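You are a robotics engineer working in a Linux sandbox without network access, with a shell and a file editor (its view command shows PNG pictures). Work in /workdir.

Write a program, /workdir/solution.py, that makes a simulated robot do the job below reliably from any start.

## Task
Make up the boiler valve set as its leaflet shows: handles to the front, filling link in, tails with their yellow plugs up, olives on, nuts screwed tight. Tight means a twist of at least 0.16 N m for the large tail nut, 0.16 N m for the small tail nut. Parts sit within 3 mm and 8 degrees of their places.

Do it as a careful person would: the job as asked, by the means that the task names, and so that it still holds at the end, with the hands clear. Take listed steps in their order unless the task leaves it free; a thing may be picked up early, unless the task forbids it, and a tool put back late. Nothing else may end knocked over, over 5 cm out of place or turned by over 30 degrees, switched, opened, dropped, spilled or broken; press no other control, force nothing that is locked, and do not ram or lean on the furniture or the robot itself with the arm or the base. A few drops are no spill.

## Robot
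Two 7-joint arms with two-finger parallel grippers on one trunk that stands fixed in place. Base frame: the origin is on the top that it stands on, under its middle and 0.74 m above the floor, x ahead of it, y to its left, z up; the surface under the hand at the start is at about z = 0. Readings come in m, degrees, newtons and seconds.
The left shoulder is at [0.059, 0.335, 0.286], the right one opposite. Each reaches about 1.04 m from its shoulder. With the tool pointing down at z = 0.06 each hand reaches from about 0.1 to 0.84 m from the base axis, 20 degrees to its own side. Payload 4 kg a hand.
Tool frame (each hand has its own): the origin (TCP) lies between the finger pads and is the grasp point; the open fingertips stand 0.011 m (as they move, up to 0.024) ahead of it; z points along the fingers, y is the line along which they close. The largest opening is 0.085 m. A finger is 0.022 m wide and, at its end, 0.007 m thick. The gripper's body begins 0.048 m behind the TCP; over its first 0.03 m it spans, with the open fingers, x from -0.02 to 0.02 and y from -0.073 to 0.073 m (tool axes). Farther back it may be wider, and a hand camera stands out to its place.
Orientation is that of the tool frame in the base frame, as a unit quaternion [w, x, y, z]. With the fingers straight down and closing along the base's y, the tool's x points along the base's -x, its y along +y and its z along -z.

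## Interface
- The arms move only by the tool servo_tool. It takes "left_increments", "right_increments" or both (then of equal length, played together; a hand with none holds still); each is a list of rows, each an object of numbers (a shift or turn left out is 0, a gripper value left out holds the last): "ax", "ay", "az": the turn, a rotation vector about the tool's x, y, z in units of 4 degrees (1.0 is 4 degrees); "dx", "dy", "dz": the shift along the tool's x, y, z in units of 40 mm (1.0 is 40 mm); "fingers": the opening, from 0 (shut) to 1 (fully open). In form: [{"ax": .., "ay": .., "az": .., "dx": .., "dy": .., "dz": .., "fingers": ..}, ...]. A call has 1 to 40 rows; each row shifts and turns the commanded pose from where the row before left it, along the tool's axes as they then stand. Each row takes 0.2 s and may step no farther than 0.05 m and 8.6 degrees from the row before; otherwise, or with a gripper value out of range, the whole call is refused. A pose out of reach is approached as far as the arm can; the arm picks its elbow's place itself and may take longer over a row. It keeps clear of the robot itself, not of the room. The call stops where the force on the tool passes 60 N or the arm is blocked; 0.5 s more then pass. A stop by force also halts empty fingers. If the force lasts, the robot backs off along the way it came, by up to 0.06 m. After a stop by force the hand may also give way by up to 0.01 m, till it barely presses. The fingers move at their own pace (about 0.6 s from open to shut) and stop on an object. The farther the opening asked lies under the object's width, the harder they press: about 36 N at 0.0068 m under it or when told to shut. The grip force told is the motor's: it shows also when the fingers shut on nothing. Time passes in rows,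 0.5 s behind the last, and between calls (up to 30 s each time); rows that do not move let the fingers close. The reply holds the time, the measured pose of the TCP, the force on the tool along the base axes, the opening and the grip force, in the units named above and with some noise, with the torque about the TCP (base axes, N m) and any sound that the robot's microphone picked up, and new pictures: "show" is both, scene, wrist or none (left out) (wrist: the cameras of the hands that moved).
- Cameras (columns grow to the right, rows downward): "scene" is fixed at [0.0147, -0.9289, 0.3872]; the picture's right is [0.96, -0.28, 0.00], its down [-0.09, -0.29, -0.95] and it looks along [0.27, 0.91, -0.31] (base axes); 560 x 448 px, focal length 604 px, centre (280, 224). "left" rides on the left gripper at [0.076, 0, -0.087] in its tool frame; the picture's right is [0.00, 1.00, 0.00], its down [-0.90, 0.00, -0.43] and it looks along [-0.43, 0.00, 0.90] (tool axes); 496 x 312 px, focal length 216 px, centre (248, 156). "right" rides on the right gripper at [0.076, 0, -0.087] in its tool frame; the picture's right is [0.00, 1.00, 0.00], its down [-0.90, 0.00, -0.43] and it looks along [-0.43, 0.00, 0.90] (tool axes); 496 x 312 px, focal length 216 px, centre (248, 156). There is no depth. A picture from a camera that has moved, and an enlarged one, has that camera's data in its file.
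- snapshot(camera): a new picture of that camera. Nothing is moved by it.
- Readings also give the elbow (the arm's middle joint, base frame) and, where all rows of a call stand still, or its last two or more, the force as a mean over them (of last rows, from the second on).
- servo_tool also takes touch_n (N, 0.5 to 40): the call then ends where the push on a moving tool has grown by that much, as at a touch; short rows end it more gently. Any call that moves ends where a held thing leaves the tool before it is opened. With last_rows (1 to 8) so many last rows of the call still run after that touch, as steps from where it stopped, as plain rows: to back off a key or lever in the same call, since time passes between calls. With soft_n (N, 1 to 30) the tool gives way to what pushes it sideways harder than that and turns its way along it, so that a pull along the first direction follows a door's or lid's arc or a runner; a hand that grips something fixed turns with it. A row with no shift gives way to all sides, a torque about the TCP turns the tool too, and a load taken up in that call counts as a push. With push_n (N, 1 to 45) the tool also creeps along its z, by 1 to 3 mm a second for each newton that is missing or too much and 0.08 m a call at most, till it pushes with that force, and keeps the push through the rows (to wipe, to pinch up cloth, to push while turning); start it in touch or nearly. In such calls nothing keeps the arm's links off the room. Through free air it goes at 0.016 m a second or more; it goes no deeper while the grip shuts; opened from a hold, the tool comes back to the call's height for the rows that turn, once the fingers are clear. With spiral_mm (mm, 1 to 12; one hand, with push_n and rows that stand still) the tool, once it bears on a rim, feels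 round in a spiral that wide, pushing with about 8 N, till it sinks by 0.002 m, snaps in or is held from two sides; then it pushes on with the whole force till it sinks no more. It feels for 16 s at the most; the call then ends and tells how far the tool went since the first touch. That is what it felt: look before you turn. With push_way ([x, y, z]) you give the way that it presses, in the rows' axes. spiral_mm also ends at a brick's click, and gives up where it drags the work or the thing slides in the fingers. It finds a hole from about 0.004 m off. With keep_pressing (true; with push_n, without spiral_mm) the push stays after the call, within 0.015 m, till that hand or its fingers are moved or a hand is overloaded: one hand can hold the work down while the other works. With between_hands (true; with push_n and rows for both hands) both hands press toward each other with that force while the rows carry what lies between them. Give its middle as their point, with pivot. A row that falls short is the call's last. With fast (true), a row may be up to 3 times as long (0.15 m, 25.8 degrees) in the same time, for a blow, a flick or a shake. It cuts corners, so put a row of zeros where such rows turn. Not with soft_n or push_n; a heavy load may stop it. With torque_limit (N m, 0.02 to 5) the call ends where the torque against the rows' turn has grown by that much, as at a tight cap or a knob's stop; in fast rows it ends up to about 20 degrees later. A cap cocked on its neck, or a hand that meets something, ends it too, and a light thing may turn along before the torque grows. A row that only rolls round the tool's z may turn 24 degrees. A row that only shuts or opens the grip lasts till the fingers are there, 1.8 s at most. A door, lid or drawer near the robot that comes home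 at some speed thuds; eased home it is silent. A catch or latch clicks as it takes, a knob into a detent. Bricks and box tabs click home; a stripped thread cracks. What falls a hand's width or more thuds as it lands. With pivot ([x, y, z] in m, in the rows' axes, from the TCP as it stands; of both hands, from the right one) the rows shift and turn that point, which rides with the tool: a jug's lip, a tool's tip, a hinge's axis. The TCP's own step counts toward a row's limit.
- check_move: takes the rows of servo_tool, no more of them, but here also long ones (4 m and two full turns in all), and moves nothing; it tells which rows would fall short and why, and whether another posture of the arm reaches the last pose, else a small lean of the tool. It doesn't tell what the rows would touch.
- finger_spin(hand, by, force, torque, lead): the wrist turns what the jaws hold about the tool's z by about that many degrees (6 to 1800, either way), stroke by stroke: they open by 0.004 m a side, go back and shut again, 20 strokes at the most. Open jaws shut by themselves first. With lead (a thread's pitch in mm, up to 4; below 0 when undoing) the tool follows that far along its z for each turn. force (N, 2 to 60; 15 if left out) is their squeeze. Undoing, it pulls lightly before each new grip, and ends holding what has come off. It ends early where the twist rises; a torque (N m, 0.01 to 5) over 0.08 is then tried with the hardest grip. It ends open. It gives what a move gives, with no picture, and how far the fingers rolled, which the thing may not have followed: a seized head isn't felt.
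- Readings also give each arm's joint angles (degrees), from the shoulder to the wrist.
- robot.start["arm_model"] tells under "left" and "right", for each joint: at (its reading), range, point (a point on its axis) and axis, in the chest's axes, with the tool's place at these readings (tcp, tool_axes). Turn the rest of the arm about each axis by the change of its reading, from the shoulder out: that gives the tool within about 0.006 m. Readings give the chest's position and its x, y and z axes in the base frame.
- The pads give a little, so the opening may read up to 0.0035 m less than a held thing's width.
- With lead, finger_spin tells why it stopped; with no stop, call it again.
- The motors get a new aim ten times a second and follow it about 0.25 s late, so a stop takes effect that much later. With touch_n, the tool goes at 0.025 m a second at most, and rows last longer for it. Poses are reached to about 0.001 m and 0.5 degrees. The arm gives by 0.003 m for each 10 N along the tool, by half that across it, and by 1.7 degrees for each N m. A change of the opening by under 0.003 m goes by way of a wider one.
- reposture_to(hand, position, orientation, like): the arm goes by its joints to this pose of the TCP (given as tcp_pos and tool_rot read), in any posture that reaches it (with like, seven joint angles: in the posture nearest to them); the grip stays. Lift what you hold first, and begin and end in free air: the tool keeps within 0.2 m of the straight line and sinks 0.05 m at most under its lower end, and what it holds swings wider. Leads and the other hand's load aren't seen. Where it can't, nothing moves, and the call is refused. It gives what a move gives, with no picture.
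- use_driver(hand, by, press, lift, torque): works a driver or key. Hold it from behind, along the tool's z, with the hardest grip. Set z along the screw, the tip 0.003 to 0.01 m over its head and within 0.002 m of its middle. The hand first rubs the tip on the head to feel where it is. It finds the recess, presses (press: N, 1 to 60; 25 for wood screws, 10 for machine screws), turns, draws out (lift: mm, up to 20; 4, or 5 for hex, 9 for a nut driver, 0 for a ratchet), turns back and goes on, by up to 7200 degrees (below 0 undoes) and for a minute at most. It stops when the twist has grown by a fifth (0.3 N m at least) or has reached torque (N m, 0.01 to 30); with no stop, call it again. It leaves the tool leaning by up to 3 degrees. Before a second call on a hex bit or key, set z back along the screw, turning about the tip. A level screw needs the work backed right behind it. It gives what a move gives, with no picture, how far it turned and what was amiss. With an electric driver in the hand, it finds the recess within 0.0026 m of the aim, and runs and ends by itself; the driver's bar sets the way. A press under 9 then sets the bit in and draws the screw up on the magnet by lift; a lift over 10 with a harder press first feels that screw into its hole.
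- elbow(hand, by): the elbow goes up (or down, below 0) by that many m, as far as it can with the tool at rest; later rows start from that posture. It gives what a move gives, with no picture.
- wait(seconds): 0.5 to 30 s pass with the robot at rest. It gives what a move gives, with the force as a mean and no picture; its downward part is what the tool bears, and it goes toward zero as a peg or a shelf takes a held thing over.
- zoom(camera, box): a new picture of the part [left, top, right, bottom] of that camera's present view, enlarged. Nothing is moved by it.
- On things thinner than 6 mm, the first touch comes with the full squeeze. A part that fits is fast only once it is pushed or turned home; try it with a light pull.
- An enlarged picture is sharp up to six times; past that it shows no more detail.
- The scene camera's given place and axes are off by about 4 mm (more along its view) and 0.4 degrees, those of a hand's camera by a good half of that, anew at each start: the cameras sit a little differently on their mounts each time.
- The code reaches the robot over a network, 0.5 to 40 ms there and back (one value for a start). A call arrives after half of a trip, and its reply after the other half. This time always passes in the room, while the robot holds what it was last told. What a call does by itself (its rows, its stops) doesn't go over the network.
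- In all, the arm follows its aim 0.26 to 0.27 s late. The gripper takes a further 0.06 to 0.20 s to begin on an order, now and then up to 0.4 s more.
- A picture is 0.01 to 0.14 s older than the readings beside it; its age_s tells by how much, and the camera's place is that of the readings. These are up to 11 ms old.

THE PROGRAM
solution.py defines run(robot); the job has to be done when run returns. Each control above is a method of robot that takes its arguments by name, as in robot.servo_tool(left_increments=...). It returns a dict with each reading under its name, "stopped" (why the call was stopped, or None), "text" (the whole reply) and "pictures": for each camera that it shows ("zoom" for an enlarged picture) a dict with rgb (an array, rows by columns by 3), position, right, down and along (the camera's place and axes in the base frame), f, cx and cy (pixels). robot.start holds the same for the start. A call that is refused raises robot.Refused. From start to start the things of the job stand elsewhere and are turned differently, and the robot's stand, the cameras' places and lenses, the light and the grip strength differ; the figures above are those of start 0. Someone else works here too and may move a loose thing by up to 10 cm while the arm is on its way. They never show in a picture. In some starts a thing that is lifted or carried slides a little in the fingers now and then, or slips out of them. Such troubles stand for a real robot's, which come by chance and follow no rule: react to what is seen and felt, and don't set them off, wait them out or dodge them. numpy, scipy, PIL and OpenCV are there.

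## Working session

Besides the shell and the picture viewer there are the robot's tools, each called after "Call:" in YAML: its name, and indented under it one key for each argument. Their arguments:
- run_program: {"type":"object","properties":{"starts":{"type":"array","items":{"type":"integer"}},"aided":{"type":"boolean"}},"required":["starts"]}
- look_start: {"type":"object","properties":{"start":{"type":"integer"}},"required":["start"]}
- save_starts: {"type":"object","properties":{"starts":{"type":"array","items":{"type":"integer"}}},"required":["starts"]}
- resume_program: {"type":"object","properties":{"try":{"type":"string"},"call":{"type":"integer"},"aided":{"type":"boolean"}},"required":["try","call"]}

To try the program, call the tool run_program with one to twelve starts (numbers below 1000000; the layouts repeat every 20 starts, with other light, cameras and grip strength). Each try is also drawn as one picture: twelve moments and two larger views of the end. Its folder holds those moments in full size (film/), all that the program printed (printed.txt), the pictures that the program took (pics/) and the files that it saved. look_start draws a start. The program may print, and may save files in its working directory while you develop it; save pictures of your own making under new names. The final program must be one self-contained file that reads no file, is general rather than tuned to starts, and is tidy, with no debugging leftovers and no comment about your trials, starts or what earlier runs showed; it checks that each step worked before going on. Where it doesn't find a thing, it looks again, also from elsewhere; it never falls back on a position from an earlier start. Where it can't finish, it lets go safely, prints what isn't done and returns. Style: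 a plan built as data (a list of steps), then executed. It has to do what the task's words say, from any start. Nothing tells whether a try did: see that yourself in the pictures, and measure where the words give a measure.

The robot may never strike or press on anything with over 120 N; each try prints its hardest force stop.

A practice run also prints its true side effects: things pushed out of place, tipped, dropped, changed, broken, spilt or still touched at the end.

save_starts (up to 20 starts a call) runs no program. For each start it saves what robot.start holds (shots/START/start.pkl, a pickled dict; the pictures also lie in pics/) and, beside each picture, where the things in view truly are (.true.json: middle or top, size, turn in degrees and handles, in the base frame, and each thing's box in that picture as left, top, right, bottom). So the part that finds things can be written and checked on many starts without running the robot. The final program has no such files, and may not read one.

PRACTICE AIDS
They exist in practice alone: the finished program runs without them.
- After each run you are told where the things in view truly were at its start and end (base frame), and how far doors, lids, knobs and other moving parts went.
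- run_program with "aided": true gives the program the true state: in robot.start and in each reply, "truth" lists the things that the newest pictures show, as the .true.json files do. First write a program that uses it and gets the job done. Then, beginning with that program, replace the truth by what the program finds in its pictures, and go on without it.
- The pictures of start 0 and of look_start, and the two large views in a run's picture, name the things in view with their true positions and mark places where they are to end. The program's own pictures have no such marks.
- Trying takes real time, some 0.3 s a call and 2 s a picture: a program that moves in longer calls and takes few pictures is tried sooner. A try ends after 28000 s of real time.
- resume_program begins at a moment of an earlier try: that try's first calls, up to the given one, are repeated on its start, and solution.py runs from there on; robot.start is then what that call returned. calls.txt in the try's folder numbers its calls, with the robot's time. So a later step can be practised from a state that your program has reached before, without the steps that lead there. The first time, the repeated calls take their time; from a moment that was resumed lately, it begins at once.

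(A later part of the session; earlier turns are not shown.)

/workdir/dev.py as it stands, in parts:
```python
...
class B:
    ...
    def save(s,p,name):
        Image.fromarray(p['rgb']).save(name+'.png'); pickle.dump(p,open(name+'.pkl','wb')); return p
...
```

View /workdir/tmp/last039.png

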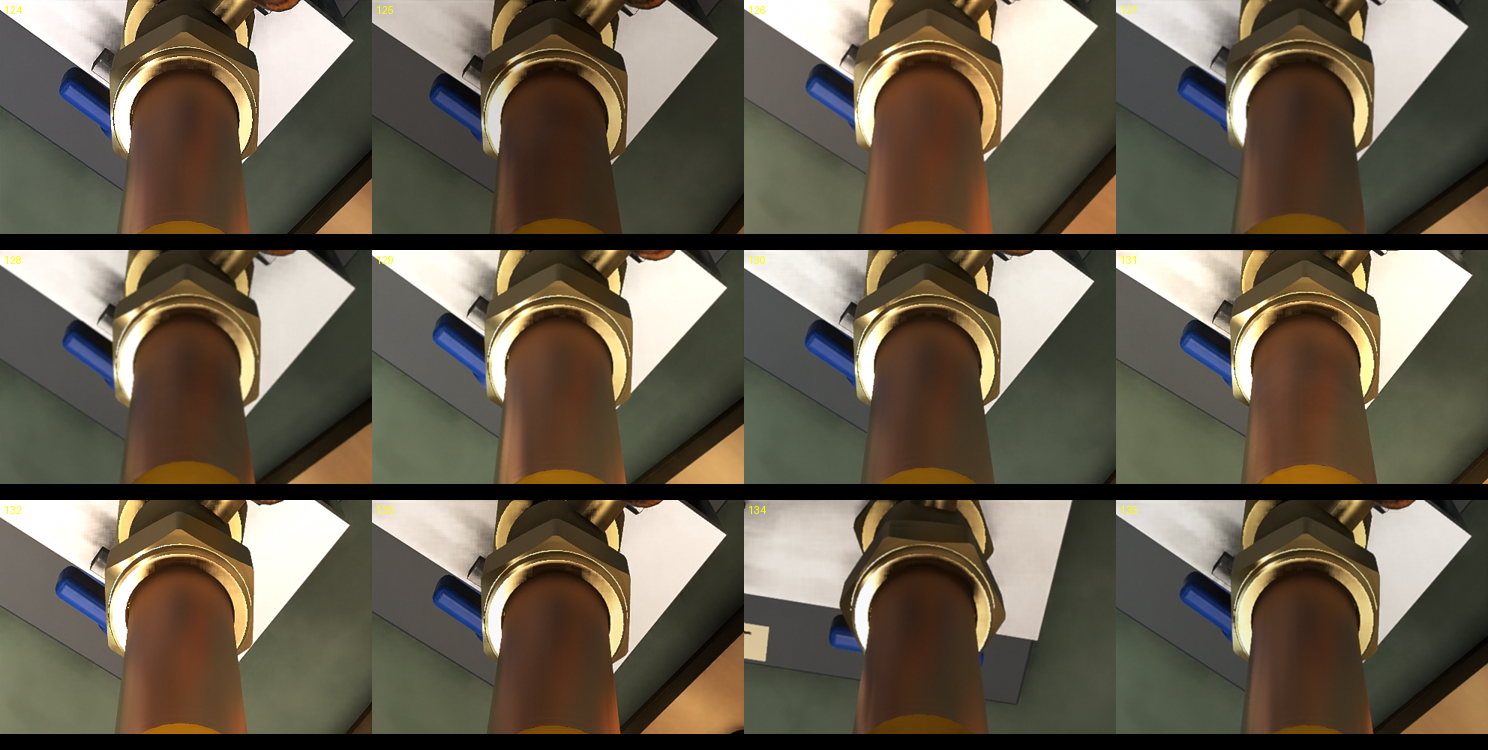

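```bash
cd /workdir && python3 - <<'E'
from PIL import Image, ImageDraw
import glob,json
import numpy as np
rows=[]
for s in (133,127):
    fs=sorted(glob.glob(f'runs/039_start{s}/pics/*.png'),key=lambda p:int(p.split('/')[-1].split('_')[0]))[-20:]
    rows+= [(s,f) for f in fs]
W,H=248,156
S=Image.new('RGB',(5*W,8*H))
for i,(s,f) in enumerate(rows):
    im=Image.open(f).convert('RGB').resize((W,H),Image.LANCZOS)
    S.paste(im,((i%5)*W,(i//5)*H)); ImageDraw.Draw(S).text(((i%5)*W+4,(i//5)*H+4),f"{s} {f.split('/')[-1][:4]}",fill='cyan')
S.save('tmp/nuts039.png')
E
grep -n "^TORQUES\|^RUN_DOWN\|^NUT_TIGHT_TOP" solution.py
```

```text
1056:RUN_DOWN, NUT_TIGHT_TOP = 1380, 0.1132
1057:TORQUES = (0.25, 0.25, 0.22, 0.22, 0.2, 0.2)
```

View /workdir/tmp/nuts039.png

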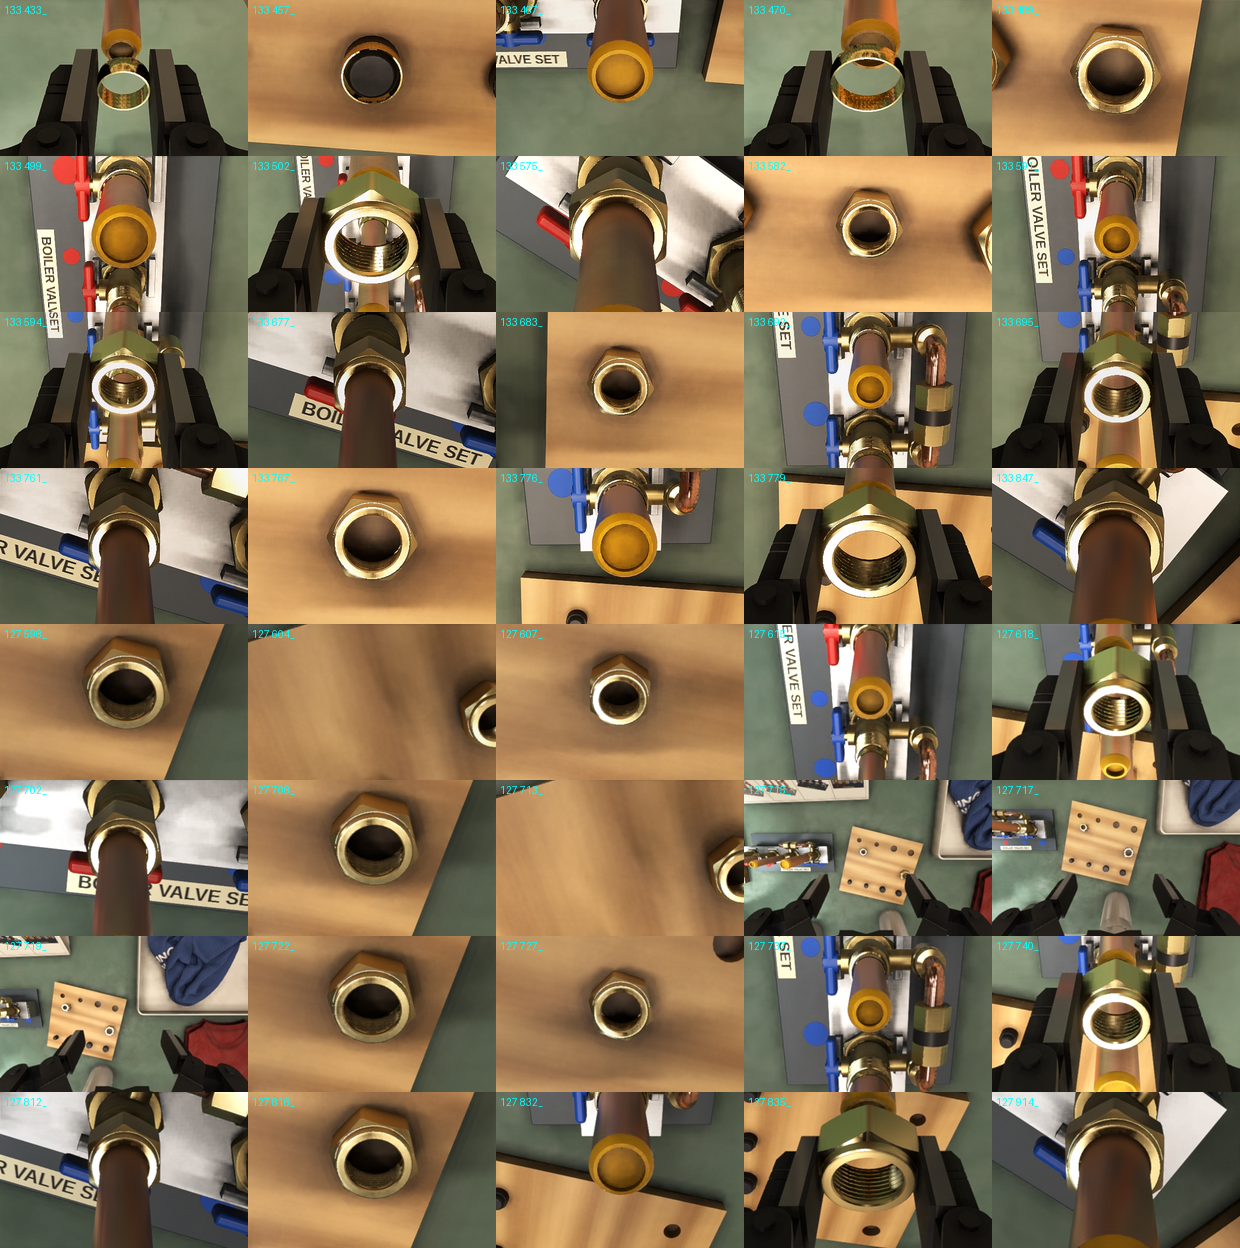

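```bash
cd /workdir && cmp solution.py runs/039_start135/solution.py && echo same; grep -nE "debug|truth|open\(|pickle|imwrite|\.save\(|import (os|sys|json|time)" solution.py; echo "grep rc $?"; grep -n "print(" solution.py; grep -n "^PLAN" -A12 solution.py; python3 - <<'E'
from PIL import Image, ImageDraw
import glob
rows=[]
for s,lo,hi in ((125,8,38),):
    fs=sorted(glob.glob(f'runs/039_start{s}/pics/*.png'),key=lambda p:int(p.split('/')[-1].split('_')[0]))
    rows+=[(s,f) for f in fs[lo+8:hi+13]]
fs=sorted(glob.glob('runs/039_start131/pics/*.png'),key=lambda p:int(p.split('/')[-1].split('_')[0]))
rows=rows[:35]+[(131,f) for f in fs[15:25]]+[(131,f) for f in fs[-10:]]
W,H=248,156
S=Image.new('RGB',(6*W,10*H))
for i,(s,f) in enumerate(rows):
    im=Image.open(f).convert('RGB').resize((W,H),Image.LANCZOS)
    S.paste(im,((i%6)*W,(i//6)*H)); ImageDraw.Draw(S).text(((i%6)*W+4,(i//6)*H+4),f"{s} {f.split('/')[-1][:4]}",fill='cyan')
S.save('tmp/slips039.png')
E
```

```text
same
grep rc 1
1725:                print(f"{step}: {trouble}")
1738:                print(f"while letting go: {trouble}")
1757:        print(trouble)
1762:            print(trouble)
1763:    print("Not done: " + ", ".join(map(str, left_to_do)) if left_to_do else "The valve set is made up.")
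1049:PLAN = ([Step(part, station) for station, part in enumerate(VALVES)] + [Step(LINK, 2)]
1050-        + [Step(make(size), station) for make in (tail, olive, nut) for station, size in enumerate(SIZES)])
1051-
1052-# The rounds in which a stage's steps are tried: whether the search is thorough, and whether the hands change roles.
1053-ROUNDS = ((False, False), (True, False), (True, True), (True, False))
1054-ATTEMPTS = 8
1055-PALM = 0.0481
1056-RUN_DOWN, NUT_TIGHT_TOP = 1380, 0.1132
1057-TORQUES = (0.25, 0.25, 0.22, 0.22, 0.2, 0.2)
1058-LOOK_POINT = np.array([0.03, 0.0, 0.062])
1059-LOOKOUTS = ((0.34, 0.24), (0.26, 0.33), (0.34, 0.42))
1060-CALIBRATION_POSES = ((180, 0.13, -0.02), (90, 0.17, -0.01), (0, 0.13, -0.02), (0, 0.2, 0.04), (-80, 0.17, -0.01))
1061-NUDGES = np.array([(0, 0, 0), (-1.5, 0, 0), (1.5, 0, 0), (0, 1.2, 0), (0, -1.2, 0), (-3, 0, 0), (3, 0, 0)]) * MM
```

View /workdir/tmp/slips039.png

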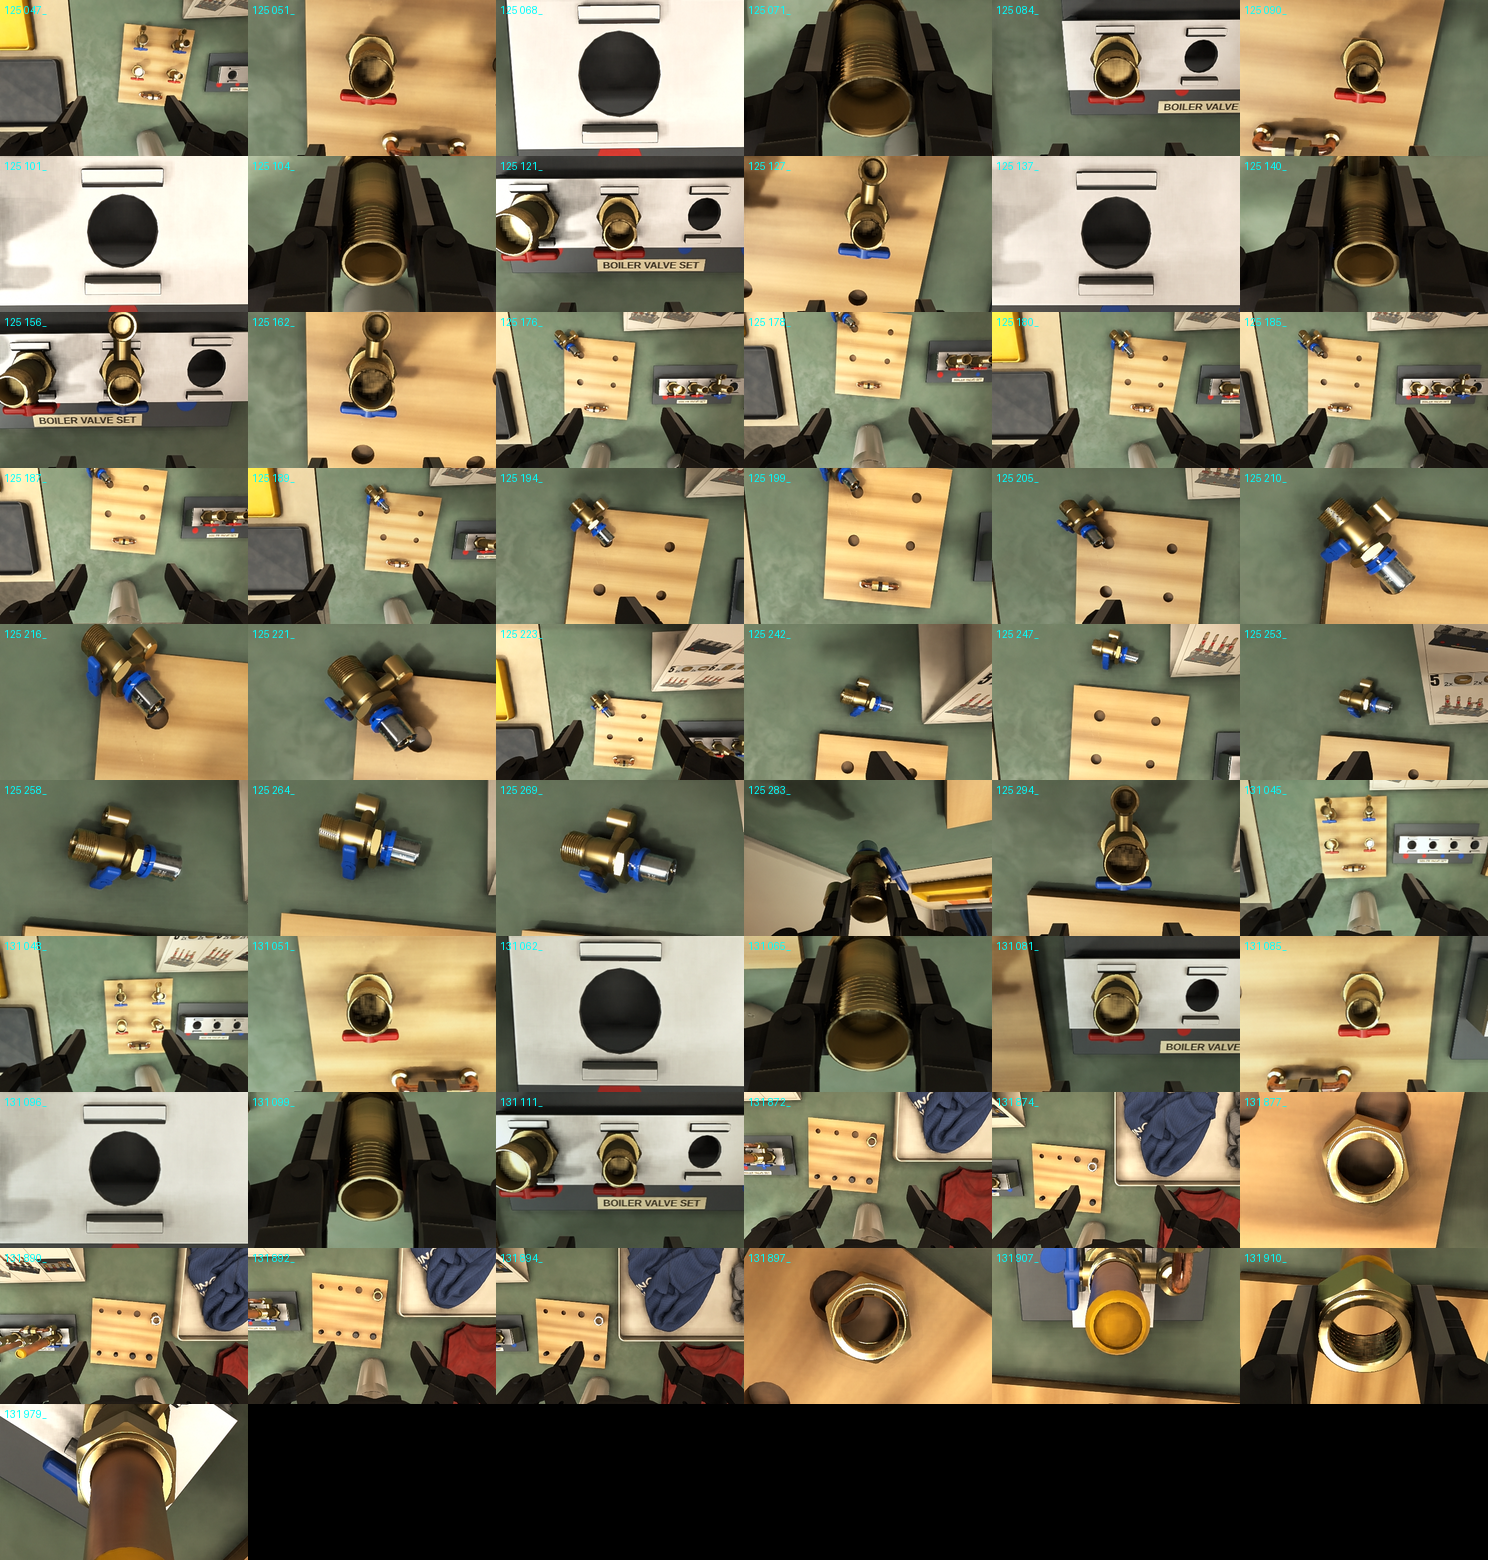

